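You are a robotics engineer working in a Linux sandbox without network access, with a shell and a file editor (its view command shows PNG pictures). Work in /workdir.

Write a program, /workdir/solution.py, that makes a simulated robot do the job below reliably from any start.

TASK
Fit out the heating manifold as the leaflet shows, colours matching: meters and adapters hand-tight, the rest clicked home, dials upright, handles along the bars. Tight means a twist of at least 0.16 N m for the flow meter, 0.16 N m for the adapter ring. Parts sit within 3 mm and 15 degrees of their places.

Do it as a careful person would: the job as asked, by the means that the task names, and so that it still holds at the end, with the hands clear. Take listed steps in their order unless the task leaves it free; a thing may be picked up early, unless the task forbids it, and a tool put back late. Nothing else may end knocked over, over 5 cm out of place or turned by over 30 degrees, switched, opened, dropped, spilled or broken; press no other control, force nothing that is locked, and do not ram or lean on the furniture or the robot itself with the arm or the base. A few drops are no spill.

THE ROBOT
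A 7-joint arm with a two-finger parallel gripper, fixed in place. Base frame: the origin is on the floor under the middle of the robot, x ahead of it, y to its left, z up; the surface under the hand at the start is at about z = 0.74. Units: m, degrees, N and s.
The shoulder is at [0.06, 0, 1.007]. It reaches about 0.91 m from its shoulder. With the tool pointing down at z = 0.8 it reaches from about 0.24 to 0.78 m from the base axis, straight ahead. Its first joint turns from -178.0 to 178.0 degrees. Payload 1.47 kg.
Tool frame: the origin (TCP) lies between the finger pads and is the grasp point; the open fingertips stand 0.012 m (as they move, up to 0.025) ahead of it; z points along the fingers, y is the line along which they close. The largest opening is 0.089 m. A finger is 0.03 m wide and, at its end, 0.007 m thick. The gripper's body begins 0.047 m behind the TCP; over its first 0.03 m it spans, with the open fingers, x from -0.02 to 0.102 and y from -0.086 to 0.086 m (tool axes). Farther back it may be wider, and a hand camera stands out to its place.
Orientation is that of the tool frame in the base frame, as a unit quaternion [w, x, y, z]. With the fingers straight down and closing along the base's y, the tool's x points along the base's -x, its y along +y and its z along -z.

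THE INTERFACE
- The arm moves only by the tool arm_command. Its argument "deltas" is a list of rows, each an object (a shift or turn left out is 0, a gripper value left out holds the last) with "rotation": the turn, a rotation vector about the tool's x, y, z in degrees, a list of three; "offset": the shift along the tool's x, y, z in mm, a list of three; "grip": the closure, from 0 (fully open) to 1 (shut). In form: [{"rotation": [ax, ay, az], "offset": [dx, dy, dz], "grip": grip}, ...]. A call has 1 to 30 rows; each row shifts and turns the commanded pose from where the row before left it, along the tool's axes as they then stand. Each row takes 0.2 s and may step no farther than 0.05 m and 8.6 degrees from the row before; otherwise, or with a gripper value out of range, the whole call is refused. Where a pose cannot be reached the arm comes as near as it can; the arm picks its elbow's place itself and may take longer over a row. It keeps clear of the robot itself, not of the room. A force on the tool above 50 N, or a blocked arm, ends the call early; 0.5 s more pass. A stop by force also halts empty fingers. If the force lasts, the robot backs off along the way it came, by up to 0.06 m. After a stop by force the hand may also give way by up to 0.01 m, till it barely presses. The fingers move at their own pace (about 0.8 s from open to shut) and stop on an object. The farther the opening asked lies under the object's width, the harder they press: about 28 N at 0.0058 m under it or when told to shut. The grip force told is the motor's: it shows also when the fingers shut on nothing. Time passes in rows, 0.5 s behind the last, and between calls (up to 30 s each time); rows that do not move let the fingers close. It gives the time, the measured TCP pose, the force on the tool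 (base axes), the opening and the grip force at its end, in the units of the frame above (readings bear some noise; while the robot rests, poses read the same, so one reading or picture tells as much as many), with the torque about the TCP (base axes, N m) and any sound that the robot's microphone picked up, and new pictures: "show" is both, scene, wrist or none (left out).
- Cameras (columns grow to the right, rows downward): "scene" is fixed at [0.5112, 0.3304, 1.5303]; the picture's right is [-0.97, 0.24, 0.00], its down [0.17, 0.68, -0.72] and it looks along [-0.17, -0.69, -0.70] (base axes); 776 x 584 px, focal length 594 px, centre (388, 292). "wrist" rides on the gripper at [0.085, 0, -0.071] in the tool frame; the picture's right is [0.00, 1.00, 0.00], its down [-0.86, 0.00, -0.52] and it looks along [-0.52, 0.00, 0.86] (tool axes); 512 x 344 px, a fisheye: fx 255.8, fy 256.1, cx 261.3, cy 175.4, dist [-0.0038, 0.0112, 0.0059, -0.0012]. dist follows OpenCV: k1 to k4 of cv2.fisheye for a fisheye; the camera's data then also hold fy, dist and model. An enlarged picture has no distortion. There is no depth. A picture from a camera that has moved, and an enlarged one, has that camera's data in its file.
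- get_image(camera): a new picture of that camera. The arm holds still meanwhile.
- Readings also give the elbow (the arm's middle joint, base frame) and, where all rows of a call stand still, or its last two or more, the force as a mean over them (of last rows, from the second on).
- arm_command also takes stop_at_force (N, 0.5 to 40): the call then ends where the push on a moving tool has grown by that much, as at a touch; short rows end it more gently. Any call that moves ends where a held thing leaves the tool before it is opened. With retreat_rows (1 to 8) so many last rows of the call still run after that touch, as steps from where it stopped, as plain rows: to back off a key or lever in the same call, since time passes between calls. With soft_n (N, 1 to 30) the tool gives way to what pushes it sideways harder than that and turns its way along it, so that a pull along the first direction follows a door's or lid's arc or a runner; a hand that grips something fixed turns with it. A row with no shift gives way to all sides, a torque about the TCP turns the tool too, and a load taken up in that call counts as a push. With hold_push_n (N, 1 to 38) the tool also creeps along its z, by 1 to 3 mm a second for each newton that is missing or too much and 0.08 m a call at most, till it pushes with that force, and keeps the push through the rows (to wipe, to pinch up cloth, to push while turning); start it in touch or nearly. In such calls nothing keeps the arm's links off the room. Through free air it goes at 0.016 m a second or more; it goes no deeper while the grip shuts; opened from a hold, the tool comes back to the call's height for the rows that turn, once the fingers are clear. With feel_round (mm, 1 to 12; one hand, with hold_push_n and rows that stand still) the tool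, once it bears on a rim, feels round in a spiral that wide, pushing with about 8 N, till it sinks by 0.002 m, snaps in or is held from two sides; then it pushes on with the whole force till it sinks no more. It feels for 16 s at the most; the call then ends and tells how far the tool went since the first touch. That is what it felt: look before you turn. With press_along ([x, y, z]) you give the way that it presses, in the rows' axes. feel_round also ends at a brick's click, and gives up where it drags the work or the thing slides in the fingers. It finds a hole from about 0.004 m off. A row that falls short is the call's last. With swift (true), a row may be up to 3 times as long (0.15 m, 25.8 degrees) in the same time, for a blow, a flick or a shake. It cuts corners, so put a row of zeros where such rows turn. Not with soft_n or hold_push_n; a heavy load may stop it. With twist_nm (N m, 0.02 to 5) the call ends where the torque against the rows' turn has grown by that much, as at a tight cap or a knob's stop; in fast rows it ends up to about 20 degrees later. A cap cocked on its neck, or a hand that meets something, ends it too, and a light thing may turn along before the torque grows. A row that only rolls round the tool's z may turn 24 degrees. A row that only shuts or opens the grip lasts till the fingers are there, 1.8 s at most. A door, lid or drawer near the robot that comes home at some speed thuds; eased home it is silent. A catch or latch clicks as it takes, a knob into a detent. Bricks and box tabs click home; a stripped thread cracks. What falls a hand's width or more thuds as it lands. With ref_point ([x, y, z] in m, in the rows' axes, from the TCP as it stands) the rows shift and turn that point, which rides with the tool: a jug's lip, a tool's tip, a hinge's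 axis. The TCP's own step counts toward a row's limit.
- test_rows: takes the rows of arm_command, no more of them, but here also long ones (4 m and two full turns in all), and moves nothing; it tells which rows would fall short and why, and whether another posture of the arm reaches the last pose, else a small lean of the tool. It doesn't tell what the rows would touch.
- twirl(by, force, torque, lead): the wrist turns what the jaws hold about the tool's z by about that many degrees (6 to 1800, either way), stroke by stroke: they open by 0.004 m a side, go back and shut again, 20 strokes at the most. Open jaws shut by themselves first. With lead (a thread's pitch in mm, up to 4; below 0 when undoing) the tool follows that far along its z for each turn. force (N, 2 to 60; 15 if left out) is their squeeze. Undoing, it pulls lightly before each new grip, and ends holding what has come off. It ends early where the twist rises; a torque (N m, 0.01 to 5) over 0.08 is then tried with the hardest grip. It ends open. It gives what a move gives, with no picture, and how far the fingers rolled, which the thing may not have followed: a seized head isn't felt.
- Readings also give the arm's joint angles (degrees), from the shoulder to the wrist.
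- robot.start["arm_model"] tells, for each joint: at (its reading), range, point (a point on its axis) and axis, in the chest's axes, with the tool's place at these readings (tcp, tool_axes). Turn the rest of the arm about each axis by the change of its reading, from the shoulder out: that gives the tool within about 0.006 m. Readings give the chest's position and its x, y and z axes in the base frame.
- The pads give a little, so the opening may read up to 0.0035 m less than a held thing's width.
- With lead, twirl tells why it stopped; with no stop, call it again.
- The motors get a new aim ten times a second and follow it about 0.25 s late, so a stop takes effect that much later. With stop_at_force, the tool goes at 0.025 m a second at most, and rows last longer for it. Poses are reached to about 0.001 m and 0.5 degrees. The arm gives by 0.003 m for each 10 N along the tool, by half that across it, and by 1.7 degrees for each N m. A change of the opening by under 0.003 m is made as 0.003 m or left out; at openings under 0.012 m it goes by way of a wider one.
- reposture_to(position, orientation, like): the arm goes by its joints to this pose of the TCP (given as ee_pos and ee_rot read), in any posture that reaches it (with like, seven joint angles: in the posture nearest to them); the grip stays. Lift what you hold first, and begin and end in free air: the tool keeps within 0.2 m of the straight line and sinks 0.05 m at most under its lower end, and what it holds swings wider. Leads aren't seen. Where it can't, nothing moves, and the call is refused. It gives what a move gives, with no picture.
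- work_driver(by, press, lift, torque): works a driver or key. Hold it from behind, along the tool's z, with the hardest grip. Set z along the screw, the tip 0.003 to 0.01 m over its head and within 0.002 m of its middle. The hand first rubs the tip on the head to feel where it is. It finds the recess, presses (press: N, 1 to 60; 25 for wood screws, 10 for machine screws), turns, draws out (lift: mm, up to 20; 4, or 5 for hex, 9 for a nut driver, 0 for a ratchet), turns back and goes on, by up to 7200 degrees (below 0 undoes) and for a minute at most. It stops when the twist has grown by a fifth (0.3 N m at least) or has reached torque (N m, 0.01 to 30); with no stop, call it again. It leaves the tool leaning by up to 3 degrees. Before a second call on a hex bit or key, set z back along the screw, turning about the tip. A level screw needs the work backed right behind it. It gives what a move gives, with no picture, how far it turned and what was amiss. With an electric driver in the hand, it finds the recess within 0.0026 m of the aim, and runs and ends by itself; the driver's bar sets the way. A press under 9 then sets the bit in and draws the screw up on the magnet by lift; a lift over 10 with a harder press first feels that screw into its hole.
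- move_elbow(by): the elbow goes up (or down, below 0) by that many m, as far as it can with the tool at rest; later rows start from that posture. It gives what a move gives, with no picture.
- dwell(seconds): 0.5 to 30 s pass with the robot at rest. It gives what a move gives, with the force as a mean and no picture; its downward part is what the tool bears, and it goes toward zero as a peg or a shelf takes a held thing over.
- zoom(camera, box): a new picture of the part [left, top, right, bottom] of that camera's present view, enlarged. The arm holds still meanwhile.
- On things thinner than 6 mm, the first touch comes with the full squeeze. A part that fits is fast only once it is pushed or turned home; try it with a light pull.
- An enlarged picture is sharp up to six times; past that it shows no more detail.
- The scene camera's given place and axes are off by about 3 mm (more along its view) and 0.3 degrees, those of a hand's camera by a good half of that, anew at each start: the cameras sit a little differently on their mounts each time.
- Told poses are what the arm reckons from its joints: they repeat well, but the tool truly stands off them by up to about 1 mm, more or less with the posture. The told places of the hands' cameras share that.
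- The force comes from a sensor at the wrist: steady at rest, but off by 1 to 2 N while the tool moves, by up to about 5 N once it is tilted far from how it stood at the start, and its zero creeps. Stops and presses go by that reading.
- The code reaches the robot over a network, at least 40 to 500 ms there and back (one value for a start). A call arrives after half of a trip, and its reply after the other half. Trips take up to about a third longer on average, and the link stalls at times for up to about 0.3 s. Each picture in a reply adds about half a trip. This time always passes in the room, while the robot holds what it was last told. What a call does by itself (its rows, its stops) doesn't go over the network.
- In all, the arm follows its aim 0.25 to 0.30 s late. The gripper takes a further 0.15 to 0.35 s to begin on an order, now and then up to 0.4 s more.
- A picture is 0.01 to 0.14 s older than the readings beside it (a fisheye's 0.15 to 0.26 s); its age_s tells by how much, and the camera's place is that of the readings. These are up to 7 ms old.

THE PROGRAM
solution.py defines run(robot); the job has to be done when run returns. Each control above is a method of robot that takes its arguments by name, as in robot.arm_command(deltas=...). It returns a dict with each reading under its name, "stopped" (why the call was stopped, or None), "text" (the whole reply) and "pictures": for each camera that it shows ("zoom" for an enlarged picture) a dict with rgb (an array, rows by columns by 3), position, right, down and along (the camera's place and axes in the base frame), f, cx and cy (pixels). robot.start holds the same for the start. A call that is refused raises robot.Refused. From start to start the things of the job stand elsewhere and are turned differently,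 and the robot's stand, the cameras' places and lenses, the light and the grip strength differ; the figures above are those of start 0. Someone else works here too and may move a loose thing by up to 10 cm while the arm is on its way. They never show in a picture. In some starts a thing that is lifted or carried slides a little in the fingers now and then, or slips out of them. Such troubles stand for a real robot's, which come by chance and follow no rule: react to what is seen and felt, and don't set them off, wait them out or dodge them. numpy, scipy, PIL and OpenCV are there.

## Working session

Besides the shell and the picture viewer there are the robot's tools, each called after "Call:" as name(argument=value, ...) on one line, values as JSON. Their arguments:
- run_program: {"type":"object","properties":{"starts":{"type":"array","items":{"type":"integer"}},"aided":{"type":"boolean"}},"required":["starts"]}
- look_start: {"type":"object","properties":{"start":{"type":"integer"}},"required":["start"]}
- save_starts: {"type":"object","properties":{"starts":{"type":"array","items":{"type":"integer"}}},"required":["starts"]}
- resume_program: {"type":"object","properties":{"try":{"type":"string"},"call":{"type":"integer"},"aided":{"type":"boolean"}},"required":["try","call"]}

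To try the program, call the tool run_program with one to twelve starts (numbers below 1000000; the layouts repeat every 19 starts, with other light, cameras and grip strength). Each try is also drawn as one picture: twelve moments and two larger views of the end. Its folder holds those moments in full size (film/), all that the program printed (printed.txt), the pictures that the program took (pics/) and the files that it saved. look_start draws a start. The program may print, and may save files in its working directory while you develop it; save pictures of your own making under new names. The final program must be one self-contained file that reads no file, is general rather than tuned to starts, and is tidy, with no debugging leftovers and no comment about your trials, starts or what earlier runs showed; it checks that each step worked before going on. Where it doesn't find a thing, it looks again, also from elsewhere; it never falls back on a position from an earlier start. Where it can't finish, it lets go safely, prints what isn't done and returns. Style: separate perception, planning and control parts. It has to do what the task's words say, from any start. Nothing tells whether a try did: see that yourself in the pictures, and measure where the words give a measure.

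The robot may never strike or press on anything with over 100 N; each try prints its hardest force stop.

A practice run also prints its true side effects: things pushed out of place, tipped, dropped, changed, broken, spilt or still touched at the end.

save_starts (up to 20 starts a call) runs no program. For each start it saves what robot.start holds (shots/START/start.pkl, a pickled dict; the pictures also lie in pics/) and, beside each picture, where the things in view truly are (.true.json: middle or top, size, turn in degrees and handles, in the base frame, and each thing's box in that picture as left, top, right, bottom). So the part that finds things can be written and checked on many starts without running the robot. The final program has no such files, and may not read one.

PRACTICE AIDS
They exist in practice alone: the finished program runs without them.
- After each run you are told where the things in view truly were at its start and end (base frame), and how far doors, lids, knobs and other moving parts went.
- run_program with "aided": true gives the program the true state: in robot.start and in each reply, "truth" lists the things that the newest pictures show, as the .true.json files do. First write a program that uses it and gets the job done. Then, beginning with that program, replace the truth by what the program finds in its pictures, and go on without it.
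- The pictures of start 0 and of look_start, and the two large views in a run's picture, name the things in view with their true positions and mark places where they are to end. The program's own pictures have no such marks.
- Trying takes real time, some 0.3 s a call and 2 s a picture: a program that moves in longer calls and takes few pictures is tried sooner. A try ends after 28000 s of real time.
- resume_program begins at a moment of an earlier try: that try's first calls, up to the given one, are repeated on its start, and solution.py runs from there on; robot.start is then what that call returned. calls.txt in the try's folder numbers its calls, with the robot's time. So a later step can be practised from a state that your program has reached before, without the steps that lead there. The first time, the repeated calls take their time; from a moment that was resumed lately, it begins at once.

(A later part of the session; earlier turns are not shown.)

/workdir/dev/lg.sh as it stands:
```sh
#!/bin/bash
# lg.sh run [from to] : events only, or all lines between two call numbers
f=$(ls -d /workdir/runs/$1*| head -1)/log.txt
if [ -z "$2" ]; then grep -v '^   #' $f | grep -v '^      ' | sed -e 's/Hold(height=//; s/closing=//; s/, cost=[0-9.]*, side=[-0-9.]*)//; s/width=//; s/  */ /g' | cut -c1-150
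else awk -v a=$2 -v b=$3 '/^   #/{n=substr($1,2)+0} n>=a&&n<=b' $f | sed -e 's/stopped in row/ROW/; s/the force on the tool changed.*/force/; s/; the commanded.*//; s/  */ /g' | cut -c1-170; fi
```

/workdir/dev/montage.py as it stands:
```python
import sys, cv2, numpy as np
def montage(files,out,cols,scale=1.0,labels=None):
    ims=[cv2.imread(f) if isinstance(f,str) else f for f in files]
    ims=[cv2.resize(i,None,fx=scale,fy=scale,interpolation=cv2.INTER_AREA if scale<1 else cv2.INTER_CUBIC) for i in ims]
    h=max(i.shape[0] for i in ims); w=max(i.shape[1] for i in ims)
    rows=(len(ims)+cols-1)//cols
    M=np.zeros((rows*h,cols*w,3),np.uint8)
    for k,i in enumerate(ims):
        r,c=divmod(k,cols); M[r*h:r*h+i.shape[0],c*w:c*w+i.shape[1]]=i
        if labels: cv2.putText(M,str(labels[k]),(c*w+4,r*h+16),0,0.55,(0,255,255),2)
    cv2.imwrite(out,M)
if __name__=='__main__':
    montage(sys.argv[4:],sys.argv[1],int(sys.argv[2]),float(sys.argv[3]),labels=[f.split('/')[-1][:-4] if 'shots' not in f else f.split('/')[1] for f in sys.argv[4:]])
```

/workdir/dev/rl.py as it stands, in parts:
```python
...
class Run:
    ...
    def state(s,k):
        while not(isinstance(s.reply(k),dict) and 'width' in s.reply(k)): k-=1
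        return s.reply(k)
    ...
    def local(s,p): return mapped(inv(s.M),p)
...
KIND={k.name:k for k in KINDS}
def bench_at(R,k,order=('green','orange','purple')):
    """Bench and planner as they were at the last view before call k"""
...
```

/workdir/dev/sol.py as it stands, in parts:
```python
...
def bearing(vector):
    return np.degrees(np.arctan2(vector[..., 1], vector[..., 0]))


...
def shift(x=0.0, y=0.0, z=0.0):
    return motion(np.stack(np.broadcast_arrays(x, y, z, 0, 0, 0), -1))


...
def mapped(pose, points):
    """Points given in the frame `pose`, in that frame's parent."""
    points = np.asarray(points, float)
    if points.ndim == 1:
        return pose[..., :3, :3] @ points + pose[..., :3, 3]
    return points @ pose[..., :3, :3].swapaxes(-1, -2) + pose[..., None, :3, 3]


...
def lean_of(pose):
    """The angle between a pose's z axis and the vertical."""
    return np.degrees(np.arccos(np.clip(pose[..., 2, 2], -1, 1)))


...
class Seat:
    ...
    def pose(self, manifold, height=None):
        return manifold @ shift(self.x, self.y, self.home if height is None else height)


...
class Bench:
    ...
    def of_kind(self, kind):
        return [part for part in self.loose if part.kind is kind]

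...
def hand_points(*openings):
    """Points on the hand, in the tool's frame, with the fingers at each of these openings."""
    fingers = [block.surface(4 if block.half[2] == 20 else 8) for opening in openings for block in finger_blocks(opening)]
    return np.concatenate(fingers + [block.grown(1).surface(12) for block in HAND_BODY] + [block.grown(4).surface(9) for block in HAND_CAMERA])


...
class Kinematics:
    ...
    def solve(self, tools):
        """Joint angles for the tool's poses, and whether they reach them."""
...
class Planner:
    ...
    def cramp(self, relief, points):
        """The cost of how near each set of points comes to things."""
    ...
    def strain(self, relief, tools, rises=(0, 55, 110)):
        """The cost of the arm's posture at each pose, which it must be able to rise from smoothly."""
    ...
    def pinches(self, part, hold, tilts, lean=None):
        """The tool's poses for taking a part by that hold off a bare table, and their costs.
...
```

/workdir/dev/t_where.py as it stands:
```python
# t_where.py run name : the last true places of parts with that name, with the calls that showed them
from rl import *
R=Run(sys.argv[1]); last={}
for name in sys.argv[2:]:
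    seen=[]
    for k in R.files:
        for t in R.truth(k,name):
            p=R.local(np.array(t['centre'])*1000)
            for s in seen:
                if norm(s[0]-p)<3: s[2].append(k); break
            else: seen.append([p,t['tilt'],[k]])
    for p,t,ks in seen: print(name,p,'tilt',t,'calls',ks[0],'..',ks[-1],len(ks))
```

```bash
cd /workdir; sed -n 331,620p src/c_perception.py; cat src/e_control.py
```

```text
def rating(view, part):
    """How well a part whose pose has been refined agrees with the view."""
    return agreement(view, part.kind, part.pose[None])[0] + 0.5 * part.match


def as_pinched(view, part, pinch):
    """The part as the fingers have shut on it; `pinch` is the tool's frame at the line between the pads."""
    steps = grid(np.arange(-4, 4.1, 0.5), np.arange(-1, 1.1, 0.5), [0], [0], [0], [0])
    poses = nudged(part.pose, steps[np.argsort(norm(steps, axis=1))], pinch)
    return refined(view, Part(part.kind, poses[agreement(view, part.kind, poses).argmax()]), pinch, [1, 0.6, 0.2, 0.15, 0.2, 0.5])


def as_slid(view, part, pinch):
    """The held part if it has slid, or swung about the line between the pads, and else None."""
    slides = grid(np.arange(-9, 9.1, 1.5), [0], np.arange(-9, 15.1, 1.5), [0], [0], [0])
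    slides = slides[np.argsort(norm(slides, axis=1))]
    guesses = []
    for swing in np.arange(-48, 49, 4):
        poses = nudged(part.pose, slides + swing * np.eye(6)[4], pinch)
        scores = agreement(view, part.kind, poses) - 0.002 * norm(slides, axis=1) - 0.0005 * abs(swing)
        guesses.append((scores.max(), Part(part.kind, poses[scores.argmax()])))
    guesses = [guess for _, guess in sorted(guesses, key=lambda guess: -guess[0])[:4]]
    slid = max((refined(view, guess, pinch, [1.5, 0.3, 1.5, 0.3, 3, 0.5]) for guess in guesses), key=partial(rating, view))
    steady = refined(view, part, pinch, [0.2, 0.2, 0.2, 0.15, 0.2, 0.3])
    before, after = (view.project(mapped(guess.pose, part.kind.extremes)) for guess in (part, slid))
    way = norm(after - before, axis=1).max() * norm(part.middle - view.eye) / view.focal[0]
    return slid if way > 1.2 and rating(view, slid) > rating(view, steady) + 0.08 + 0.1 / way else None


def find_on_seat(view, seat, manifold):
    """The part that stands on a seat or is perched there askew, or None."""
    kind = seat.kind
    middles = grid(np.arange(-10, 11, 2), np.arange(-10, 11, 2), np.arange(seat.home, seat.mouth + 6, 2.5) + kind.height / 2)
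    middles = mapped(seat.pose(manifold, 0), middles[np.argsort(norm(middles[:, :2], axis=1), kind="stable")])

    def best_place(attitude):
        poses = moved_to(attitude, middles) @ shift(z=-kind.height / 2)
        scores = agreement(view, kind, poses, 80)
        return scores.max(), Part(kind, poses[scores.argmax()])

    def best_places(attitudes, count):
        return [part for _, part in sorted(map(best_place, attitudes), key=lambda entry: -entry[0])[:count]]

    upright, = best_places(manifold @ turn(z=np.arange(0, 180, 10) if kind.shape.blocks else [0]), 1)
    tilts = grid(np.arange(-60, 61, 10), np.arange(-60, 61, 10))
    tilts = tilts[norm(tilts, axis=1) < 65]
    guesses = [upright] + best_places(upright.pose @ turn(x=tilts[:, 0], y=tilts[:, 1]), 4)
    part = max((refined(view, guess, guess.pivot(), [1.5, 1.5, 2, 4, 4, 4], (1, 0.7, 0.5, 0.4, 0.4)) for guess in guesses), key=partial(rating, view))
    (area,), (whole,) = colour_match(view, view.colours, kind.shape.skin, part.pose[None])
    return with_dial_read(view, part) if part.match > 0.66 and area > 0.4 * whole else None


def refit_manifold(view, manifold):
    """The manifold's pose as the arm reckons it in its present posture."""
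    back = inv(view.pose)
    steps, found = fit_edges([view], MANIFOLD, lambda steps, _: back @ manifold @ motion(steps), [0.8, 0.8, 0.2, 0, 0, 0], (0.8, 0.6, 0.4, 0.4))
    return manifold @ motion(steps) if found > 0.5 else manifold


class PartFinder:
    """Finds loose parts in one view by matching their models to its colours and edges."""
    CELL = 4.0

    def __init__(self, view, manifold):
        self.view = view
        self.woodwork = [block.at(manifold) for block in WOODWORK]
        height, width = view.rgb.shape[:2]
        coarse = grid(np.arange(1.5, height, 4), np.arange(1.5, width, 4))[:, ::-1]
        ground = view.on_level(coarse, TABLE + 8)

        def mask(covered):
            covered = cv2.dilate(covered.reshape(-1, (width + 2) // 4).astype(np.uint8), np.ones((2, 2), np.uint8))
            return 1 - cv2.resize(covered, (width, height), interpolation=cv2.INTER_NEAREST).astype(np.float32)

        hidden = (BENCH.at(manifold).distance(ground) > 0) | (view.rgb[1::4, 1::4].max(2).ravel()[:len(ground)] < 4)
        for screen in view.screens:
            hidden |= screen.grown(1.5).hides(ground, view.eye)
        floor = view.on_level(coarse, TABLE + 0.5)
        self.open = mask(hidden)
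        bare = mask(np.any([block.hides(floor, view.eye) for block in self.woodwork], 0))
        self.evidence = (2 * view.colours - 1) * self.open
        wooden = 1 - mask(np.any([block.grown([-4, -4, 0]).hides(floor, view.eye) for block in self.woodwork], 0))
        brass, orange, dark, grey = (self.evidence[COLOURS.index(colour)] for colour in ("brass", "orange", "dark", "grey"))
        brass += bare * ((2 * view.tint(44, 9, 0.3) - 1) * self.open - brass)
        for layer, trust in ((orange, 0.6), (dark, 0.3)):
            layer *= np.where((layer > 0) & (bare == 0), trust, 1)
        _, saturation, value = view.hsv
        unlike_wood = (1 - view.tint(35, 25, 0.2)) * ramp(saturation, 0.5, 0.35) * ramp(value, 1.4, 1.1)
        for layer in (dark, grey):
            layer += wooden * ((2 * unlike_wood - 1) * self.open - layer)

    def skin(self, part):
        return part.kind.shape.skin_from(mapped(inv(part.pose), self.view.eye))

    def score(self, skin, poses, most=300):
        return colour_match(self.view, self.evidence, skin, poses, most)[0]

    def judge(self, part):
        """The area (mm2) that speaks for the part, the area of it that shows, and that area's share of the whole."""
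        skin, pose = self.skin(part), part.pose[None]
        (area,), (whole,) = colour_match(self.view, self.evidence, skin, pose, 2000)
        (shown,), _ = colour_match(self.view, [self.open] * len(COLOURS), skin, pose, 2000)
        return area, max(shown, 1), shown / whole

    def seeds(self, kind):
        """Places on the table round which the kind's colour shows."""
        scale = self.view.focal[0] / (self.view.eye[2] - TABLE) / 4
        evidence = cv2.resize(np.maximum(self.evidence[COLOURS.index(kind.colour)], 0), None, fx=0.25, fy=0.25, interpolation=cv2.INTER_AREA)
        blur, least = (14, 0.01) if kind in THERMOMETERS.values() else (9, 0.08)
        marked = cv2.GaussianBlur(evidence, (0, 0), blur * scale) > least
        pixels = np.argwhere(marked.repeat(2, 0).repeat(2, 1))[:, ::-1] * 2.0
        places = self.view.on_level(pixels, TABLE + kind.anchor)[:, :2]
        return np.unique(np.round(places / self.CELL), axis=0) * self.CELL

    def ground(self, points, inset):
        """The height of the table, or of the woodwork less a border, under each point."""
        heights = np.full(points.shape[:-1], TABLE)
        for block in self.woodwork:
            heights[block.distance(points * [1, 1, 0] + block.pose[2, 3] * UP) < -inset] = block.top
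        return heights

    def sunken(self, part, inset):
        points = mapped(part.pose, part.kind.outline)
        return (self.ground(points, inset) - points[:, 2]).max() > 1.5

    def settled(self, part):
        """The part raised or lowered till it bears on the table or the woodwork."""
        points = mapped(part.pose, part.kind.outline)
        return Part(part.kind, shift(z=(self.ground(points, 4) - points[:, 2]).max()) @ part.pose)

    def propped(self, part):
        """The ways in which a part may lie wholly or partly on the woodwork, with their odds."""
        leans = np.zeros(1) if abs(part.pose[2, 2]) > 0.97 else np.arange(-32, 33, 8)
        ways = [self.settled(Part(part.kind, pose)) for pose in nudged(part.pose, np.outer(leans, np.eye(6)[4]), part.pivot())]
        heights = np.array([mapped(way.pose, UP * part.kind.anchor)[2] for way in ways])
        return [(self.sharpened(self.settled(self.fitted(way))), 0.9 - 0.015 * above)
                for way, above in zip(ways, heights - heights.min()) if above < 7]

    def fitted(self, part):
        """The part slid and turned on the table to where it fits best."""
        turns = 8.0 if part.kind.shape.blocks or abs(part.pose[2, 2]) < 0.97 else 0.0
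        return Part(part.kind, climb(partial(self.score, self.skin(part)), part.pose, part.pivot(), [2, 2, 0, 0, 0, turns], 3))

    def sharpened(self, part):
        """The part slid and turned to where its edges fit as well."""
        turns = np.arange(-12, 13, 3) if part.kind.shape.blocks or abs(part.pose[2, 2]) < 0.97 else [0]
        steps = np.concatenate([np.zeros((1, 6)), grid(np.arange(-3, 4), np.arange(-3, 4), [0], [0], [0], turns)])
        poses = nudged(part.pose, steps, part.pivot())
        area, whole = colour_match(self.view, self.evidence, self.skin(part), poses, 300)
        best = np.argmax(edge_match(self.view, part.kind.shape, poses) + 0.5 * area / whole)
        return refined(self.view, Part(part.kind, poses[best]), part.pivot(), [1, 1, 0, 0, 0, 3], (0.8, 0.6, 0.5))

    def guesses(self, kind):
        """Parts of this kind that might lie in the view, each with the odds of its way of resting."""
        places = self.seeds(kind)
        for lean in kind.rests if len(places) else ():
            headings = np.arange(0, 360, 18) if 0 < lean < 180 or kind.shape.blocks else np.zeros(1)
            poses = shift(places[:, 0], places[:, 1], TABLE)[:, None] @ turn(z=headings) @ kind.resting(lean)
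            skin = kind.shape.skin_from(mapped(inv(kind.resting(lean)), 1e4 * UP))
            scores = np.concatenate([self.score(skin, batch.reshape(-1, 4, 4), 2000 // (len(headings) + 2))
                                     for batch in batches(poses, 100)]).reshape(poses.shape[:2])
            for _ in range(12):
                place, heading = np.unravel_index(scores.argmax(), scores.shape)
                if scores[place, heading] < 30:
                    break
                scores[np.ix_(norm(places - places[place], axis=1) < 24, np.abs(wrap(headings - headings[heading])) < 100)] = 0
                yield self.fitted(Part(kind, poses[place, heading])), 1.0 if lean in kind.rests[:kind.usual] else 0.8

    def parts(self, expected=()):
        """The parts that explain the most of the view without lying in each other, and the shares of them that show."""
        known = [(Part(part.kind, part.pose), 1.0) for part in expected if self.view.contains(self.view.project(part.middle))]
        guesses = []
        for part, odds in itertools.chain(known, *(self.guesses(kind) for kind in KINDS)):
            area, shown, share = self.judge(part)
            if share < 0.3 or area < 0.2 * shown:
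                continue
            flat = self.sharpened(part)
            ways = [] if self.sunken(flat, 4) else [(flat, odds)]
            if self.sunken(flat, 1.5):
                ways += [(way, odds * more) for way, more in self.propped(part)]
            for part, odds in ways:
                area, shown, share = self.judge(part)
                part.match = odds * np.sqrt(max(area, 0) / shown * edge_match(self.view, part.kind.shape, part.pose[None])[0])
                guesses.append((area * part.match ** 2, part, share))
        found = []
        for _, part, share in sorted(guesses, key=lambda guess: -guess[0]):
            if part.match > 0.28 and not any(overlap(part, other) for other, _ in found):
                found.append((with_dial_read(self.view, part), share))
        return found


def overlap(one, other):
    """Whether two parts would have to lie in each other."""
    if norm(one.middle - other.middle) > 70:
        return False
    points = mapped(one.pose, np.concatenate([block.grown(-3).surface(5) for block in one.kind.hull if block.half.min() > 4]))
    return min(block.distance(points).min() for block in other.obstacles()) < -2


class Bench:
    """All that is known of the workplace."""

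    def __init__(self):
        self.manifold = self.measured = self.leaflet = None
        self.loose, self.seats = [], []

    def place_manifold(self, pose):
        self.manifold = self.measured = pose
        self.leaflet = pose @ shift(y=200) @ turn(x=LEAFLET_LEAN)

    @property
    def fitted(self):
        return [Part(seat.kind, seat.pose(self.manifold)) for seat in self.seats if seat.filled]

    def seat_for(self, kind):
        """The next seat to be filled with such a part."""
        return min((seat for seat in self.seats if seat.kind is kind), key=lambda seat: seat.filled)

    def pipework(self):
        return [block.at(self.manifold) for block in PIPEWORK]

    def screens(self):
        """What hides things from a camera, loose parts aside."""
        fitted = [block.at(part.pose) for part in self.fitted for block in part.kind.hull]
        return self.pipework() + fitted + [SHEET.at(self.leaflet).grown(6)]

    def fixtures(self):
        """Blocks that hold all but the parts."""
        stand, rise, run = self.leaflet @ turn(x=-LEAFLET_LEAN), np.sin(np.radians(LEAFLET_LEAN)), np.cos(np.radians(LEAFLET_LEAN))
        leaflet = [Block.spanning((-215, 215), (up * run - 3, 200), (0, (up + 8) * rise + 2)).at(stand) for up in range(0, 303, 8)]
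        return self.pipework() + [block.at(self.manifold) for block in WOODWORK + [BACK_OF_BENCH]] + leaflet

    def of_kind(self, kind):
        return [part for part in self.loose if part.kind is kind]

    def unfitted(self, kind):
        return kind.count - sum(seat.filled for seat in self.seats if seat.kind is kind)

    def missing(self, kind):
        """How many such parts are neither fitted nor surely known on the bench."""
        return self.unfitted(kind) - sum(part.match > 0.36 for part in self.of_kind(kind))

    def forget(self, part):
        self.loose = [other for other in self.loose if other is not part]

    def take_in(self, view):
        """Brings the list of loose parts up to date with a view, and returns those plainly seen in it."""
        finder = PartFinder(view, self.manifold)
        found = finder.parts(self.loose)
        plain = [part for part, share in found if share > 0.6]

        def gone(part):
            area, shown, share = finder.judge(part)
            for new, showing in found:
                outdone = new.match > part.match or share > 0.6 and (new.kind is part.kind or showing > 0.9)
                if showing > 0.6 and outdone and overlap(part, new):
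                    return True
            hidden = any(block.hides(part.middle, view.eye) for other in plain for block in other.obstacles())
            return share > 0.6 and area < 0.1 * shown and not hidden

        kept = [part for part in self.loose if not gone(part)]
        plain = [part for part in plain if not any(overlap(part, other) for other in kept)]
        for part in kept:
            part.age += 1
        self.loose = []
        for kind in KINDS:
            count = self.unfitted(kind)
            rivals = sorted((part for part in plain + kept if part.kind is kind), key=lambda part: 0.04 * min(part.age, 2) - part.match)
            self.loose += rivals[:count] + [part for part in rivals[count:] if part.match > 0.4 and part.age < 8]
        return [part for part in plain if part in self.loose]


# =============================================================================
# Control
# =============================================================================

class Arm:
    """The arm and the gripper, commanded by poses."""
    STRIDE, CARRYING, SWING, ROLL = 40.0, 20.0, 8.0, 22.0  # the greatest steps of a row
    PAUSE = [np.zeros(6)]

    def __init__(self, robot):
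        self.robot = robot
        self.clicks, self.zero = 0, 0.0
        self.note(robot.start)

    def note(self, reply):
        self.pose = shift(*1000 * np.array(reply["ee_pos"]))
        self.pose[:3, :3] = Rotation.from_quat(np.roll(reply["ee_rot"], -1)).as_matrix()
        self.joints = np.array(reply["joint angles"])
        self.opening = 1000 * reply["width"]
        self.twist = reply["moment"][2] - self.zero
        self.clicks += any(sound in str(reply.get("heard")) for sound in ("snap", "click"))

    def tare(self):
        """Takes the present twist for none."""
        self.zero += self.twist

    def command(self, steps, opening=None, **options):
        """Runs steps given in the tool's frame, and returns what stopped them, if anything did."""
        for first in range(0, len(steps), 30):
            rows = [{"offset": step[:3], "rotation": step[3:]} for step in np.array(steps[first:first + 30], float).tolist()]
            if opening is not None:
                rows[0]["grip"] = float(np.clip(1 - opening / WIDEST, 0, 1))
            try:
                reply = self.robot.arm_command(deltas=rows, **options)
            except self.robot.Refused as refusal:
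                raise Setback(f"a move was refused ({refusal})") from refusal
            self.note(reply)
            if reply["stopped"]:
                return reply["stopped"].split(";")[0]
            if first + 30 < len(steps) and any("out of reach" in key for key in reply):
                return "the arm fell short"
        return None

    def steps_between(self, start, goal, stride=STRIDE):
        """Equal steps along the straight way between two poses."""
        way = steps_of(inv(start) @ goal)
        count = int(np.ceil(max(norm(way[:3]) / stride, norm(way[3:]) / self.SWING, 1e-6)))
        poses = start @ motion(np.linspace(0, 1, count + 1)[:, None] * way)
        return list(steps_of(inv(poses[:-1]) @ poses[1:]))

    def move(self, steps, opening=None):
        """Runs steps through free air and lets the arm come to rest."""
        stop = self.command(steps + self.PAUSE, opening)
        if stop:
            raise Setback(stop)

    def slide(self, goal, stride=CARRYING):
        self.move(self.steps_between(self.pose, goal, stride))

    def follow(self, route, opening=None, stride=STRIDE):
        """Goes along closely spaced poses in as few steps as keep to them."""
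        steps, last = [], self.pose
        for pose, following in zip(route, route[1:]):
            way = steps_of(inv(last) @ following)
            if norm(way[:3]) > stride or norm(way[3:]) > self.SWING:
                steps, last = steps + self.steps_between(last, pose, stride), pose
        self.move(steps + self.steps_between(last, route[-1], stride), opening)

    def touch(self, goal, stride, force):
        """Moves toward the goal till the tool meets something, and returns whether it did."""
        return bool(self.command(self.steps_between(self.pose, goal, stride), stop_at_force=force))

    def grip(self, opening):
        self.command(self.PAUSE, opening)

    def press(self, force):
        """Pushes along the tool for a second and gives way to the sides."""
        self.command(self.PAUSE * 5, hold_push_n=force, soft_n=3)

    def feel_round(self):
        """Bears on a rim and searches round it for the hole."""
        self.command(self.PAUSE * 5, hold_push_n=8, feel_round=3)
        self.press(1)

    def roll(self, angle, lead=0.0, swing=ROLL, **options):
        """Turns about the tool's axis, clockwise from above, and returns whether that was stopped."""
        count = int(np.ceil(abs(angle) / swing))
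        return bool(self.command([np.array([0, 0, lead / 360, 0, 0, 1]) * angle / count] * count + self.PAUSE, **options))

    def reposture(self, pose, joints):
        """Goes to a pose by the joints, if the robot sees a way."""
        quaternion = np.roll(Rotation.from_matrix(pose[:3, :3]).as_quat(), 1)
        with contextlib.suppress(self.robot.Refused):
            self.note(self.robot.reposture_to(position=(pose[:3, 3] / 1000).tolist(), orientation=quaternion.tolist(), like=joints.tolist()))


class Cameras:
    """Takes pictures with the fixed camera and with the one on the gripper."""

    def __init__(self, robot, arm):
        self.robot, self.arm = robot, arm
        self.fisheye = View(robot.start["pictures"]["wrist"])
        self.mount, self.grey = np.eye(4), None

    def scene(self):
        return View(self.robot.get_image(camera="scene")["pictures"]["scene"])

    def from_hand(self, picture, screens):
        hand = [block.at(self.arm.pose) for block in finger_blocks(self.arm.opening) + HAND_BODY[:1]]
        return View(picture, self.mount, self.grey, hand + list(screens))

    def whole(self):
        return self.from_hand(self.robot.get_image(camera="wrist")["pictures"]["wrist"], ())

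    def zoom(self, target, size, screens=()):
        """An enlarged picture of a square, of that many of the hand camera's pixels, round a point."""
        middle = self.fisheye.pixels(mapped(inv(self.arm.pose @ LENS @ self.mount), target))
        middle = np.clip(middle, size / 2, np.array(self.fisheye.rgb.shape[1::-1]) - size / 2)
        box = np.concatenate([middle - size / 2, middle + size / 2]).astype(int).tolist()
        return self.from_hand(self.robot.zoom(camera="wrist", box=box)["pictures"]["zoom"], screens)
```

```bash
cd /workdir/dev; cat t_see.py t_ad.py; sed -n 1,80p rl.py; ./lg.sh 022_start57 | tail -40 | cut -c1-200
```

```text
# t_see.py run:call:x,y,z[:mm] ... crops of the first picture at/after the call that shows the point
from rl import *
ims=[]
for a in sys.argv[1:]:
    n,k,p,*mm=a.split(':'); R=Run(n); at=mapped(R.M,np.array(p.split(','),float))
    for j in R.files:
        if j>=int(k) and R.calls[j-1][0]=='zoom':
            v=R.view(j)
            if v.contains(v.project(at),40) and v.shows(at[None])[0]:
                im=crop(v,draw(v,[],2),2,at,float(mm[0]) if mm else 170,400); cv2.putText(im,'%s #%d'%(n[4:],j),(5,18),0,0.6,(0,255,0),2); ims.append(im); break
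while len(ims)%3: ims.append(0*ims[0])
cv2.imwrite('/workdir/view/m.png',np.vstack([np.hstack(ims[i:i+3]) for i in range(0,len(ims),3)]))
# t_ad.py run x,y,z from to kindname
from rl import *
R=Run(sys.argv[1]); at=mapped(R.M,np.array(sys.argv[2].split(','),float)); kind=KIND[sys.argv[5]]; ims=[]
for k in R.files:
    if int(sys.argv[3])<=k<=int(sys.argv[4]) and len(ims)<12:
        b,P=bench_at(R,k); v=R.view(k,b.screens())
        if v.contains(v.project(at),40) and v.shows(at[None])[0]:
            F=PartFinder(v,R.M); found=[(p,s) for p,s in F.parts() if norm(p.middle-at)<40]
            print(k,'d %.0f'%norm(v.eye-at),[(p.kind.name,R.local(p.middle),round(lean_of(p.pose)),'m%.2f'%p.match) for p,s in found])
            for g,o in F.guesses(kind):
                if norm(g.middle-at)<25:
                    s=F.sharpened(g); print('    guess',R.local(g.middle),round(lean_of(g.pose)),np.array(F.judge(g)),np.array(F.judge(s)),'edge %.2f'%edge_match(v,kind.shape,s.pose[None])[0])
            im=crop(v,draw(v,[p for p,s in found],2),2,at,110,240)
            e=np.dstack([F.evidence[COLOURS.index(sys.argv[6] if len(sys.argv)>6 else kind.colour)]*127+128]*3).astype(np.uint8)
            ims+= [im,crop(v,cv2.resize(e,None,fx=2,fy=2),2,at,110,240)]
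while len(ims)%4: ims.append(0*ims[0])
cv2.imwrite('/workdir/view/m.png',np.vstack([np.hstack(ims[i:i+4]) for i in range(0,len(ims),4)]))
"""run loader"""
import sys,pickle,glob,json,os; sys.path.insert(0,'/workdir/dev')
from sol import *
from montage import montage
np.set_printoptions(precision=1,suppress=True,linewidth=200)
def load(f):
    p=json.load(open(f[:-4]+'.json')); p['rgb']=cv2.imread(f)[:,:,::-1]; return p
def rpose(r):
    p=shift(*1000*np.array(r['ee_pos'])); p[:3,:3]=Rotation.from_quat(np.roll(r['ee_rot'],-1)).as_matrix(); return p
class Run:
    def __init__(s,name):
        s.dir=sorted(glob.glob('/workdir/runs/'+name+'*'),key=len)[0]; s.L=pickle.load(open(s.dir+'/log.pkl','rb')); s.calls=s.L['calls']
        s.M,s.mount,s.grey=s.L['manifold'],s.L['mount'],s.L['grey']
        files=[f for f in sorted(glob.glob(s.dir+'/pics/*.png'),key=lambda f:int(os.path.basename(f).split('_')[0])) if not os.path.basename(f).startswith('000')]
        nums=[i for i,(n,kw,r) in enumerate(s.calls,1) if isinstance(r,dict) and r.get('pictures')]
        s.files=dict(zip(nums,files))
    def reply(s,k): return s.calls[k-1][2]
    def state(s,k):
        while not(isinstance(s.reply(k),dict) and 'width' in s.reply(k)): k-=1
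        return s.reply(k)
    def tool(s,k): return rpose(s.state(k))
    def view(s,k,screens=()):
        hand=[b.at(s.tool(k)) for b in finger_blocks(s.state(k)['width']*1000)+HAND_BODY[:1]]
        return View(load(s.files[k]),s.mount,s.grey,hand+list(screens))
    def truth(s,k,name=None):
        return [t for t in s.reply(k).get('truth',[]) if name is None or t['name'].replace(' valve','')==name]
    def local(s,p): return mapped(inv(s.M),p)
def draw(v,parts,z=1,colour=(0,255,0),r=0):
    im=cv2.resize(np.ascontiguousarray(v.rgb[:,:,::-1]).astype(np.uint8),None,fx=z,fy=z,interpolation=cv2.INTER_CUBIC)
    for p in parts:
        pts,_=p.kind.shape.edges(mapped(inv(p.pose),v.eye)); pts=mapped(p.pose,pts); pts=pts[v.shows(pts)]
        for u in (v.project(pts)+.5)*z-.5: cv2.circle(im,tuple(np.round(u).astype(int).tolist()),r,colour,-1)
    return im
def crop(v,im,z,at,mm,out=380):
    h=int(mm/2*z*v.focal[0]/norm(v.eye-at)); u=(v.project(at)*z).astype(int); im=cv2.copyMakeBorder(im,h,h,h,h,0)
    u=np.clip(u,0,np.array(im.shape[1::-1])-2*h)
    return cv2.resize(im[u[1]:u[1]+2*h,u[0]:u[0]+2*h],(out,out),interpolation=cv2.INTER_AREA)
KIND={k.name:k for k in KINDS}
def bench_at(R,k,order=('green','orange','purple')):
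    """Bench and planner as they were at the last view before call k"""
    views=[e for e in R.L['events'] if e[0]=='view']; e=([views[0]]+[e for e in views if e[1]<=k])[-1]
    b=Bench(); b.place_manifold(R.M); b.leaflet=e[5]; b.seats=seats_in_order(order)
    for s,d in zip(b.seats,e[4]): s.done=s.filled=d
    b.loose=[Part(KIND[n],p,m) for n,p,m in e[3]]
    P=Planner(Kinematics(R.L['start']),b); P.joints=np.array(R.state(k)['joint angles'])
    return b,P
 inserted 0.5 over rest TRUE-est [-0.1 0.2 -0.4] tilt 1 yaw -136.0(est 44)
 push 10 clicked 14 N
SEAT blue handle on the return bar at -165 mm call 900 t 1840.0
 sight blue handle [-264.3 286.2 9.3] lean 108 m0.67 moved 1.1 
 inhand first [ 4.5 0.2 0. 0. 0. -0.2] m0.45 lean 108 call 908
 took 20.5, 17, 'z', dip=9.0 tilt 52 lean 108 cost 18.6 open 33 call 908
SETBACK stopped in row 4: the held thing left the tool call 909
SEAT blue handle on the return bar at -165 mm call 914 t 1869.5
SETBACK there is no way to grasp the blue handle call 914
SEAT blue handle on the return bar at -165 mm call 918 t 1878.1
SETBACK there is no way to grasp the blue handle call 918
SEAT blue handle on the return bar at -165 mm call 922 t 1887.2
SETBACK there is no way to grasp the blue handle call 922
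SEAT blue handle on the return bar at -165 mm call 926 t 1896.2
SETBACK there is no way to grasp the blue handle call 926
SEAT blue handle on the return bar at -165 mm call 930 t 1905.1
SETBACK there is no way to grasp the blue handle call 930
 INSPECT None call 934
SEAT blue handle on the return bar at -165 mm call 938 t 1921.3
SETBACK there is no way to grasp the blue handle call 938
 INSPECT None call 942
SEAT blue handle on the return bar at -165 mm call 946 t 1936.6
SETBACK there is no way to grasp the blue handle call 946
 INSPECT None call 950
SEAT blue handle on the return bar at -165 mm call 954 t 1952.2
SETBACK there is no way to grasp the blue handle call 954
SEAT blue handle on the return bar at -165 mm call 958 t 1959.5
SETBACK there is no way to grasp the blue handle call 958
SEAT blue handle on the return bar at -165 mm call 962 t 1966.6
SETBACK there is no way to grasp the blue handle call 962
SEAT blue handle on the return bar at -165 mm call 966 t 1973.9
SETBACK there is no way to grasp the blue handle call 966
SEAT blue handle on the return bar at -165 mm call 970 t 1981.0
SETBACK there is no way to grasp the blue handle call 970
SEAT blue handle on the return bar at -165 mm call 974 t 1988.0
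SETBACK there is no way to grasp the blue handle call 974
SEAT blue handle on the return bar at -165 mm call 978 t 1995.6
SETBACK there is no way to grasp the blue handle call 978
SEAT blue handle on the return bar at -165 mm call 982 t 2003.0
SETBACK there is no way to grasp the blue handle call 982
```

```bash
cd /workdir/dev; export OMP_NUM_THREADS=1; ./lg.sh 022_start57 | grep -n -i "blue handle\|SETBACK" | head -40 | cut -c1-200; python3 t_see.py 022_start57:10:-264,286,10:300 022_start57:900:-264,286,10:300 022_start57:910:-264,286,10:300 022_start57:915:-264,286,10:300 022_start57:940:-264,286,10:300 022_start57:960:-264,286,10:300; python3 - <<'E'
from rl import *
R=Run('022_start57')
for e in R.L['events']:
    if e[0]=='view' and (e[1]<60 or e[1]>895):
        print(e[1],[(n,R.local(p[:3,3]),round(lean_of(p)),round(m,2)) for n,p,m in e[3] if n=='blue handle'])
print(inv(R.M)@e[5])
E
```

```text
155:SETBACK stopped in row 3: the held thing left the tool call 743
201:SEAT blue handle on the return bar at -165 mm call 900 t 1840.0
202: sight blue handle [-264.3 286.2 9.3] lean 108 m0.67 moved 1.1 
205:SETBACK stopped in row 4: the held thing left the tool call 909
206:SEAT blue handle on the return bar at -165 mm call 914 t 1869.5
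207:SETBACK there is no way to grasp the blue handle call 914
208:SEAT blue handle on the return bar at -165 mm call 918 t 1878.1
209:SETBACK there is no way to grasp the blue handle call 918
210:SEAT blue handle on the return bar at -165 mm call 922 t 1887.2
211:SETBACK there is no way to grasp the blue handle call 922
212:SEAT blue handle on the return bar at -165 mm call 926 t 1896.2
213:SETBACK there is no way to grasp the blue handle call 926
214:SEAT blue handle on the return bar at -165 mm call 930 t 1905.1
215:SETBACK there is no way to grasp the blue handle call 930
217:SEAT blue handle on the return bar at -165 mm call 938 t 1921.3
218:SETBACK there is no way to grasp the blue handle call 938
220:SEAT blue handle on the return bar at -165 mm call 946 t 1936.6
221:SETBACK there is no way to grasp the blue handle call 946
223:SEAT blue handle on the return bar at -165 mm call 954 t 1952.2
224:SETBACK there is no way to grasp the blue handle call 954
225:SEAT blue handle on the return bar at -165 mm call 958 t 1959.5
226:SETBACK there is no way to grasp the blue handle call 958
227:SEAT blue handle on the return bar at -165 mm call 962 t 1966.6
228:SETBACK there is no way to grasp the blue handle call 962
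229:SEAT blue handle on the return bar at -165 mm call 966 t 1973.9
230:SETBACK there is no way to grasp the blue handle call 966
231:SEAT blue handle on the return bar at -165 mm call 970 t 1981.0
232:SETBACK there is no way to grasp the blue handle call 970
233:SEAT blue handle on the return bar at -165 mm call 974 t 1988.0
234:SETBACK there is no way to grasp the blue handle call 974
235:SEAT blue handle on the return bar at -165 mm call 978 t 1995.6
236:SETBACK there is no way to grasp the blue handle call 978
237:SEAT blue handle on the return bar at -165 mm call 982 t 2003.0
238:SETBACK there is no way to grasp the blue handle call 982
40 []
40 [('blue handle', array([-253.1,  280.8,   13.6]), 108, np.float64(0.56))]
40 [('blue handle', array([-253.1,  280.8,   13.6]), 108, np.float64(0.56))]
40 [('blue handle', array([-253.1,  280.8,   13.6]), 108, np.float64(0.56))]
40 [('blue handle', array([-253.1,  280.8,   13.6]), 108, np.float64(0.56))]
40 [('blue handle', array([-253.1,  280.8,   13.6]), 108, np.float64(0.56))]
43 [('blue handle', array([-253.1,  280.8,   13.6]), 108, np.float64(0.56))]
903 [('blue handle', array([-252.2,  281. ,   13.6]), 108, np.float64(0.67))]
914 [('blue handle', array([-259.3,  289.3,   13.6]), 108, np.float64(0.66))]
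918 [('blue handle', array([-258.2,  289.8,   13.6]), 108, np.float64(0.64))]
922 [('blue handle', array([-258. ,  289.3,   13.6]), 108, np.float64(0.65))]
926 [('blue handle', array([-258.2,  290.4,   13.6]), 108, np.float64(0.62))]
930 [('blue handle', array([-258.2,  290.4,   13.6]), 108, np.float64(0.62))]
938 [('blue handle', array([-258.2,  290.4,   13.6]), 108, np.float64(0.62))]
946 [('blue handle', array([-258.2,  290.4,   13.6]), 108, np.float64(0.62))]
954 [('blue handle', array([-258.2,  290.4,   13.6]), 108, np.float64(0.62))]
958 [('blue handle', array([-258.2,  290.4,   13.6]), 108, np.float64(0.62))]
962 [('blue handle', array([-258.2,  290.4,   13.6]), 108, np.float64(0.62))]
966 [('blue handle', array([-258.2,  290.4,   13.6]), 108, np.float64(0.62))]
970 [('blue handle', array([-258.2,  290.4,   13.6]), 108, np.float64(0.62))]
974 [('blue handle', array([-258.2,  290.4,   13.6]), 108, np.float64(0.62))]
978 [('blue handle', array([-258.2,  290.4,   13.6]), 108, np.float64(0.62))]
982 [('blue handle', array([-258.2,  290.4,   13.6]), 108, np.float64(0.62))]
987 [('blue handle', array([-258.2,  290.4,   13.6]), 108, np.float64(0.62))]
[[  1.   -0.    0.   42.3]
 [  0.1   0.5  -0.9 236.2]
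 [  0.    0.9   0.5   0. ]
 [  0.    0.    0.    1. ]]
```

View /workdir/view/m.png

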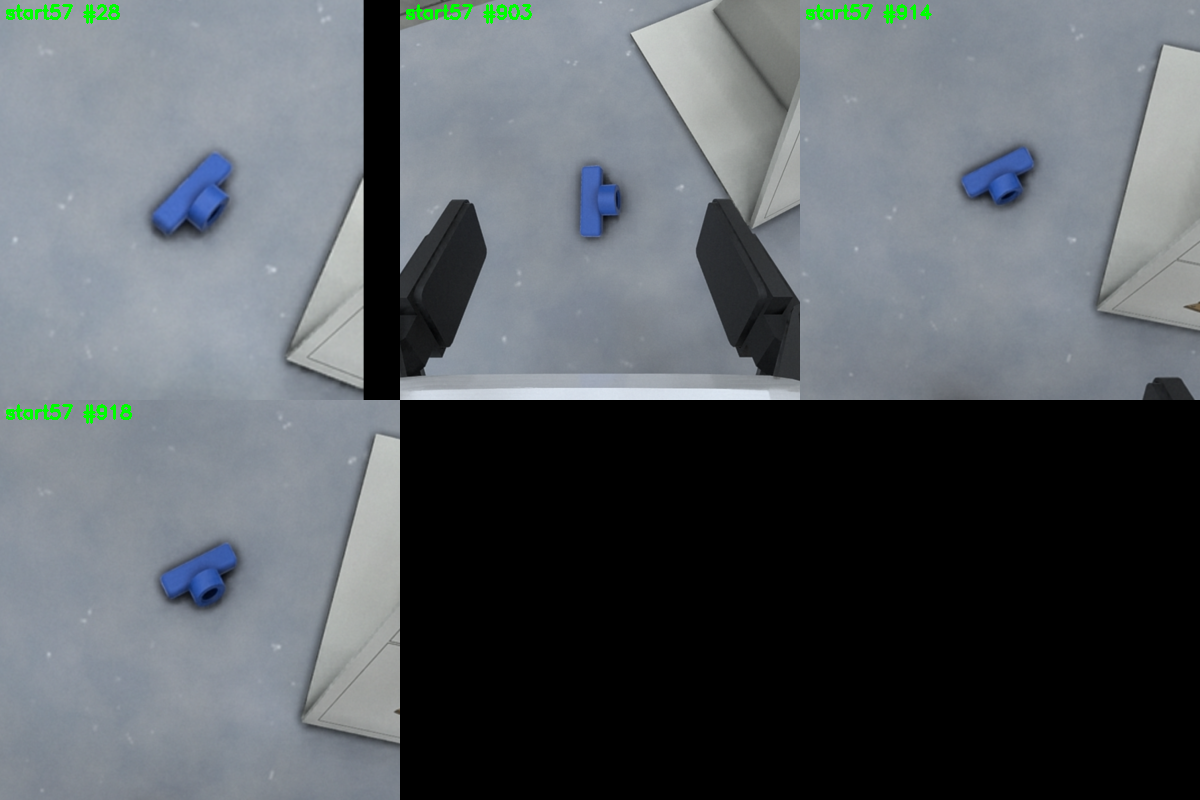

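```bash
cd /workdir/dev; export OMP_NUM_THREADS=1; cat > t_far.py <<'E'
from rl import *
R=Run('022_start57')
for k in (904,920):
    b,P=bench_at(R,k); part=b.of_kind(KIND['blue handle'])[0]
    print('base',part.middle,'reach',norm((part.middle-P.kinematics.shoulder)[:2]),'az',bearing(part.middle-P.kinematics.shoulder),'axis bearing',bearing(part.pose[:3,2]))
    relief=P.relief([part])
    for hold in part.kind.holds:
        tools,costs=P.pinches(part,hold,np.arange(-44,80,4.),108)
        if not len(tools): print(hold,'none'); continue
        j,ok=P.kinematics.solve(tools); j2,ok2=P.kinematics.solve(shift(z=110)@tools)
        print(hold,len(tools),ok.sum(),(ok&ok2).sum(), np.isfinite(P.strain(relief,tools)).sum(), np.isfinite(P.cramp(relief,mapped(tools,hand_points(hold.width,hold.width+10)))).sum())
        if ok.any(): print('   ',j[ok][np.argmax(j[ok][:,3])], costs[ok].min())
print(R.state(908)['joint angles'])
print(R.L['start']['arm_model']['range'])
E
python3 t_far.py; cat ../runs/022_start57/printed.txt | head -5; python3 t_where.py 022_start57 "blue handle" | head
```

```text
base [ 788.2 -454.2  749.4] reach 858.2615722019638 az -31.945998660556093 axis bearing 22.098433734873584
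Hold(height=22, width=10, closing='y', dip=6, cost=0.0, side=0.0) none
Hold(height=21, width=52, closing='x', dip=7, cost=0.0, side=0.0) 128 0 0 0 0
Hold(height=14, width=28, closing='z', dip=9.0, cost=3, side=0.0) 348 14 14 14 41
    [-22.2  83.3  -7.6  37.3 -84.3  37.  111.5] 6.0904
Hold(height=4, width=20, closing='x', dip=9.0, cost=4, side=0.0) 776 0 0 0 0
Hold(height=20.5, width=17, closing='z', dip=9.0, cost=3, side=21) 142 7 7 7 59
    [-20.   78.3  -7.4  45.7 -87.9  38.2 116.8] 6.595822222222222
Hold(height=20.5, width=17, closing='z', dip=9.0, cost=3, side=-21) 142 0 0 0 0
base [ 799.5 -462.2  749.4] reach 872.101610521466 az -31.99665671683959 axis bearing -4.815701529620957
Hold(height=22, width=10, closing='y', dip=6, cost=0.0, side=0.0) none
Hold(height=21, width=52, closing='x', dip=7, cost=0.0, side=0.0) 128 0 0 0 0
Hold(height=14, width=28, closing='z', dip=9.0, cost=3, side=0.0) 348 0 0 0 0
Hold(height=4, width=20, closing='x', dip=9.0, cost=4, side=0.0) 776 40 40 2 0
    [ -40.4   79.4   10.2   43.3   93.7   26.2 -118.1] 6.005155555555556
Hold(height=20.5, width=17, closing='z', dip=9.0, cost=3, side=21) 142 0 0 0 0
Hold(height=20.5, width=17, closing='z', dip=9.0, cost=3, side=-21) 142 0 0 0 0
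[-22.8, 79.8, -6.9, 38.2, -54.8, 34.7, 85.2]
[[-175.0, 175.0], [-116.0, 118.0], [-175.0, 175.0], [-3.0, 181.0], [-175.0, 175.0], [-95.0, 178.0], [-175.0, 175.0]]
done 16/17, setbacks 17, cpu 243 s
```

View /workdir/start0/pics/000_scene.png

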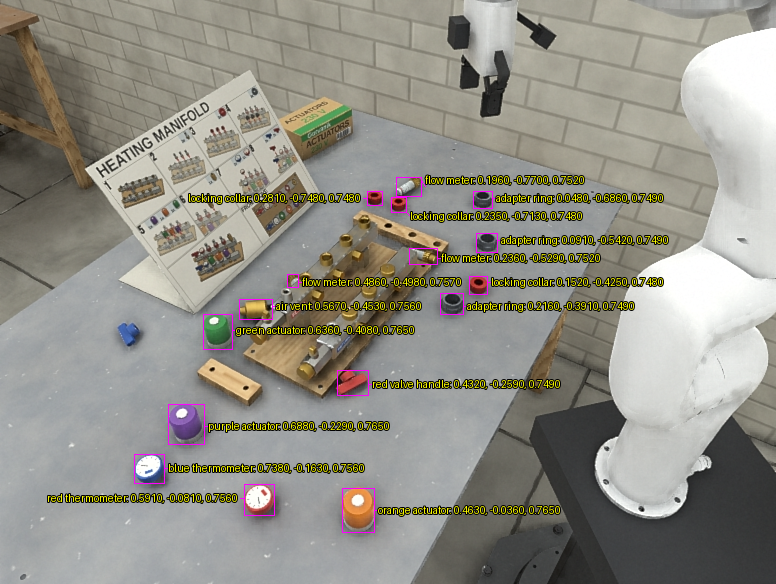

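```bash
cd /workdir/dev; export OMP_NUM_THREADS=1; ./lg.sh 022_start50 | sed -n '/SEAT blue handle/,$p' | cut -c1-150 | awk 'NR<34 || NR>70' | head -70; python3 t_ad.py 022_start50 -263,-136,12 1060 1110 "blue handle" | head -40
```

```text
SEAT blue handle on the return bar at -165 mm call 993 t 2065.5
 sight blue handle [-485. 68.9 9.4] lean 108 m0.65 moved 1.8 
 inhand first [ 0.5 -0.2 0.1 -0. -0. 0. ] m0.60 lean 108 call 1001
 took 21, 52, 'x', dip=7 tilt 48 lean 108 cost 15.3 open 68 call 1001
 inhand SLID [ 1.1 -0.3 -0.5 0. 7.7 -0.2] m0.66 lean 105 call 1005
 inhand m1.00 lean 99 call 1008
 sight blue handle [-325. -90.3 9.4] lean 108 m0.69 moved 0.5 
 inhand first [ 0.4 -0.2 -0. 0. 0. -0.1] m0.65 lean 108 call 1023
 took 21, 52, 'x', dip=7 tilt 64 lean 0 cost 7.4 open 68 call 1023
 inhand SLID [ -0.3 -0. 1.6 0.1 -10.6 -0.2] m0.55 lean 8 call 1027
 inhand m1.00 lean 0 call 1030
 sight blue handle [-300.6 -150.1 14. ] lean 0 m0.56 moved 5.4 
 inhand first [-0.2 -0.8 0. 0. 0. 0. ] m0.79 lean 0 call 1044
 took 22, 10, 'y', dip=6 tilt 0 lean None cost -1.4 open 26 call 1044
 inhand SLID [ -6.9 0. 14.7 0. -39.6 0. ] m0.62 lean 40 call 1048
SETBACK the blue handle has slid in the fingers call 1048
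 inhand SLID [ 7.9 0.2 -8. 0.1 -39.5 -0.1] m0.45 lean 40 call 1052
 inhand m1.00 lean 15 call 1055
 INSPECT None call 1064
SEAT blue handle on the return bar at -165 mm call 1068 t 2202.9
SETBACK the blue handle is not where it was call 1075
SEAT blue handle on the return bar at -165 mm call 1079 t 2222.9
 sight blue handle [-265.1 -134.3 14. ] lean 0 m0.57 moved 1.6 
SETBACK the fingers did not close on the blue handle call 1087
SEAT blue handle on the return bar at -165 mm call 1092 t 2249.1
 sight blue handle [-268.2 -135.9 14. ] lean 0 m0.40 moved 3.9 
SETBACK the fingers did not close on the blue handle call 1100
SEAT blue handle on the return bar at -165 mm call 1105 t 2276.1
 sight blue handle [-268.2 -136. 14. ] lean 0 m0.40 moved 3.6 
SETBACK the fingers did not close on the blue handle call 1113
SEAT blue handle on the return bar at -165 mm call 1118 t 2300.5
 sight blue handle [-267.1 -135.8 14. ] lean 0 m0.57 moved 3.1 
SETBACK the fingers did not close on the blue handle call 1126
 sight blue handle [-252.3 -136.5 9.4] lean 108 m0.46 moved 4.8 
 sight blue handle [-255. -135.9 14. ] lean 0 m0.47 moved 5.3 
 sight blue handle [-252.9 -138.1 9.4] lean 108 m0.48 moved 5.5 
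 sight blue handle [-255.3 -136.1 14. ] lean 0 m0.48 moved 5.5 
 sight blue handle [-252.7 -138. 9.4] lean 108 m0.48 moved 5.5 
SETBACK the fingers did not close on the blue handle call 1304
SEAT blue handle on the return bar at -165 mm call 1309 t 2695.5
 sight blue handle [-274.5 -133.8 14. ] lean 0 m0.63 moved 0.9 
 inhand first [ 0.1 -0.7 0. -0. 0. 0.1] m0.75 lean 0 call 1317
 took 22, 10, 'y', dip=6 tilt 0 lean None cost -1.4 open 26 call 1317
 inhand m1.00 lean 0 call 1321
 refit [ 0.2 -0.2 0. ]
 FEEL at 67.1
 inserted 0.1 over rest 
 push 10 clicked 25 N
1064 d 318 [('blue handle', array([-269. , -136.4,   14. ]), 0, 'm0.63')]
    guess [-268.1 -135.5   14. ] 0 [449.5 610.5   1. ] [459.3 609.6   1. ] edge 0.52
    guess [-268.1 -135.5   14. ] 0 [452.7 614.7   1. ] [470.2 616.6   1. ] edge 0.51
    guess [-266.6 -135.5   14. ] 0 [457.7 612.9   1. ] [466.3 611.4   1. ] edge 0.51
    guess [-272.1 -139.    14. ] 0 [430.4 602.    1. ] [452.5 612.1   1. ] edge 0.52
    guess [-262.6 -133.    14. ] 0 [393.7 613.6   1. ] [428.2 613.5   1. ] edge 0.49
    guess [-267.6 -136.    14. ] 0 [473.  616.2   1. ] [461.  613.4   1. ] edge 0.53
    guess [-270.  -143.1    9.4] 108 [195.1 895.9   1. ] [140.  874.9   1. ] edge 0.25
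    guess [-274.1 -135.3    9.4] 108 [233.8 908.1   1. ] [214.3 908.4   1. ] edge 0.16
    guess [-269.5 -138.    14. ] 180 [311.5 562.8   1. ] [304.6 572.6   1. ] edge 0.26
    guess [-269.5 -138.    14. ] 180 [309.3 562.8   1. ] [314.3 568.6   1. ] edge 0.25
1068 d 345 [('blue handle', array([-266.8, -134.8,   14. ]), 0, 'm0.53')]
    guess [-264.6 -133.5   14. ] 0 [475.7 664.4   1. ] [468.6 664.9   1. ] edge 0.40
    guess [-266.1 -134.    14. ] 0 [473.4 669.    1. ] [474.5 668.2   1. ] edge 0.38
    guess [-262.5 -138.3    9.4] 108 [ 249.3 1011.8    1. ] [ 247.7 1010.3    1. ] edge 0.19
    guess [-270.9 -132.3    9.4] 108 [ 287.5 1025.8    1. ] [ 287.8 1028.1    1. ] edge 0.18
    guess [-264.1 -139.7    9.4] 108 [ 262.1 1010.8    1. ] [ 259.3 1010.     1. ] edge 0.19
    guess [-265.8 -134.6   14. ] 180 [470.7 623.1   1. ] [469.7 623.2   1. ] edge 0.35
    guess [-266.  -135.6   14. ] 180 [462. 624.   1.] [455.2 620.9   1. ] edge 0.35
    guess [-285.5 -144.4   14. ] 180 [129.3 535.    0.8] [108.7 568.7   0.9] edge 0.18
1071 d 186 [('blue handle', array([-265.5, -134.2,   14. ]), 0, 'm0.59')]
    guess [-262.6 -132.    14. ] 0 [446.6 611.5   1. ] [472.1 613.8   1. ] edge 0.46
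    guess [-266.1 -134.    14. ] 0 [468.9 616.1   1. ] [469.9 617.1   1. ] edge 0.47
    guess [-262.  -137.3    9.4] 108 [ 272.4 1007.5    1. ] [ 259.4 1007.3    1. ] edge 0.19
    guess [-270.1 -131.4    9.4] 108 [ 304.1 1004.     1. ] [ 259.4 1006.3    1. ] edge 0.14
    guess [-264.6 -133.7   14. ] 180 [508.  579.7   1. ] [507.2 579.8   1. ] edge 0.41
    guess [-264.6 -133.7   14. ] 180 [507.2 579.7   1. ] [507.  579.6   1. ] edge 0.39
1075 d 319 [('blue handle', array([-265.8, -133.7,   14. ]), 0, 'm0.54')]
    guess [-266.1 -134.    14. ] 0 [461.9 612.6   1. ] [456.5 612.9   1. ] edge 0.38
    guess [-266.1 -134.    14. ] 0 [456.2 606.9   1. ] [450.7 607.2   1. ] edge 0.38
    guess [-261.5 -136.3    9.4] 108 [ 220.2 1033.5    1. ] [ 214.7 1033.3    1. ] edge 0.20
    guess [-265.8 -128.9    9.4] 108 [ 218.9 1036.5    1. ] [ 139.2 1036.1    1. ] edge 0.20
    guess [-267.3 -134.7   14. ] 180 [396.5 593.    1. ] [393.4 595.5   1. ] edge 0.29
    guess [-265.7 -133.5   14. ] 180 [395.3 595.2   1. ] [394.6 594.4   1. ] edge 0.30
1079 d 324 [('blue handle', array([-266.5, -133.5,   14. ]), 0, 'm0.45')]
    guess [-266.1 -133.5   14. ] 0 [411.4 704.4   1. ] [410.7 705.8   1. ] edge 0.35
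    guess [-266.1 -133.5   14. ] 0 [411.5 707.2   1. ] [411.1 708.5   1. ] edge 0.35
    guess [-261.6 -135.2    9.4] 108 [ 198.8 1038.7    1. ] [ 167.9 1039.2    1. ] edge 0.21
    guess [-266.2 -126.7    9.4] 108 [ 191.3 1009.3    1. ] [ 105.4 1016.6    1. ] edge 0.17
    guess [-263.9 -131.6   14. ] 180 [301.5 665.9   1. ] [298.8 673.7   1. ] edge 0.22
```

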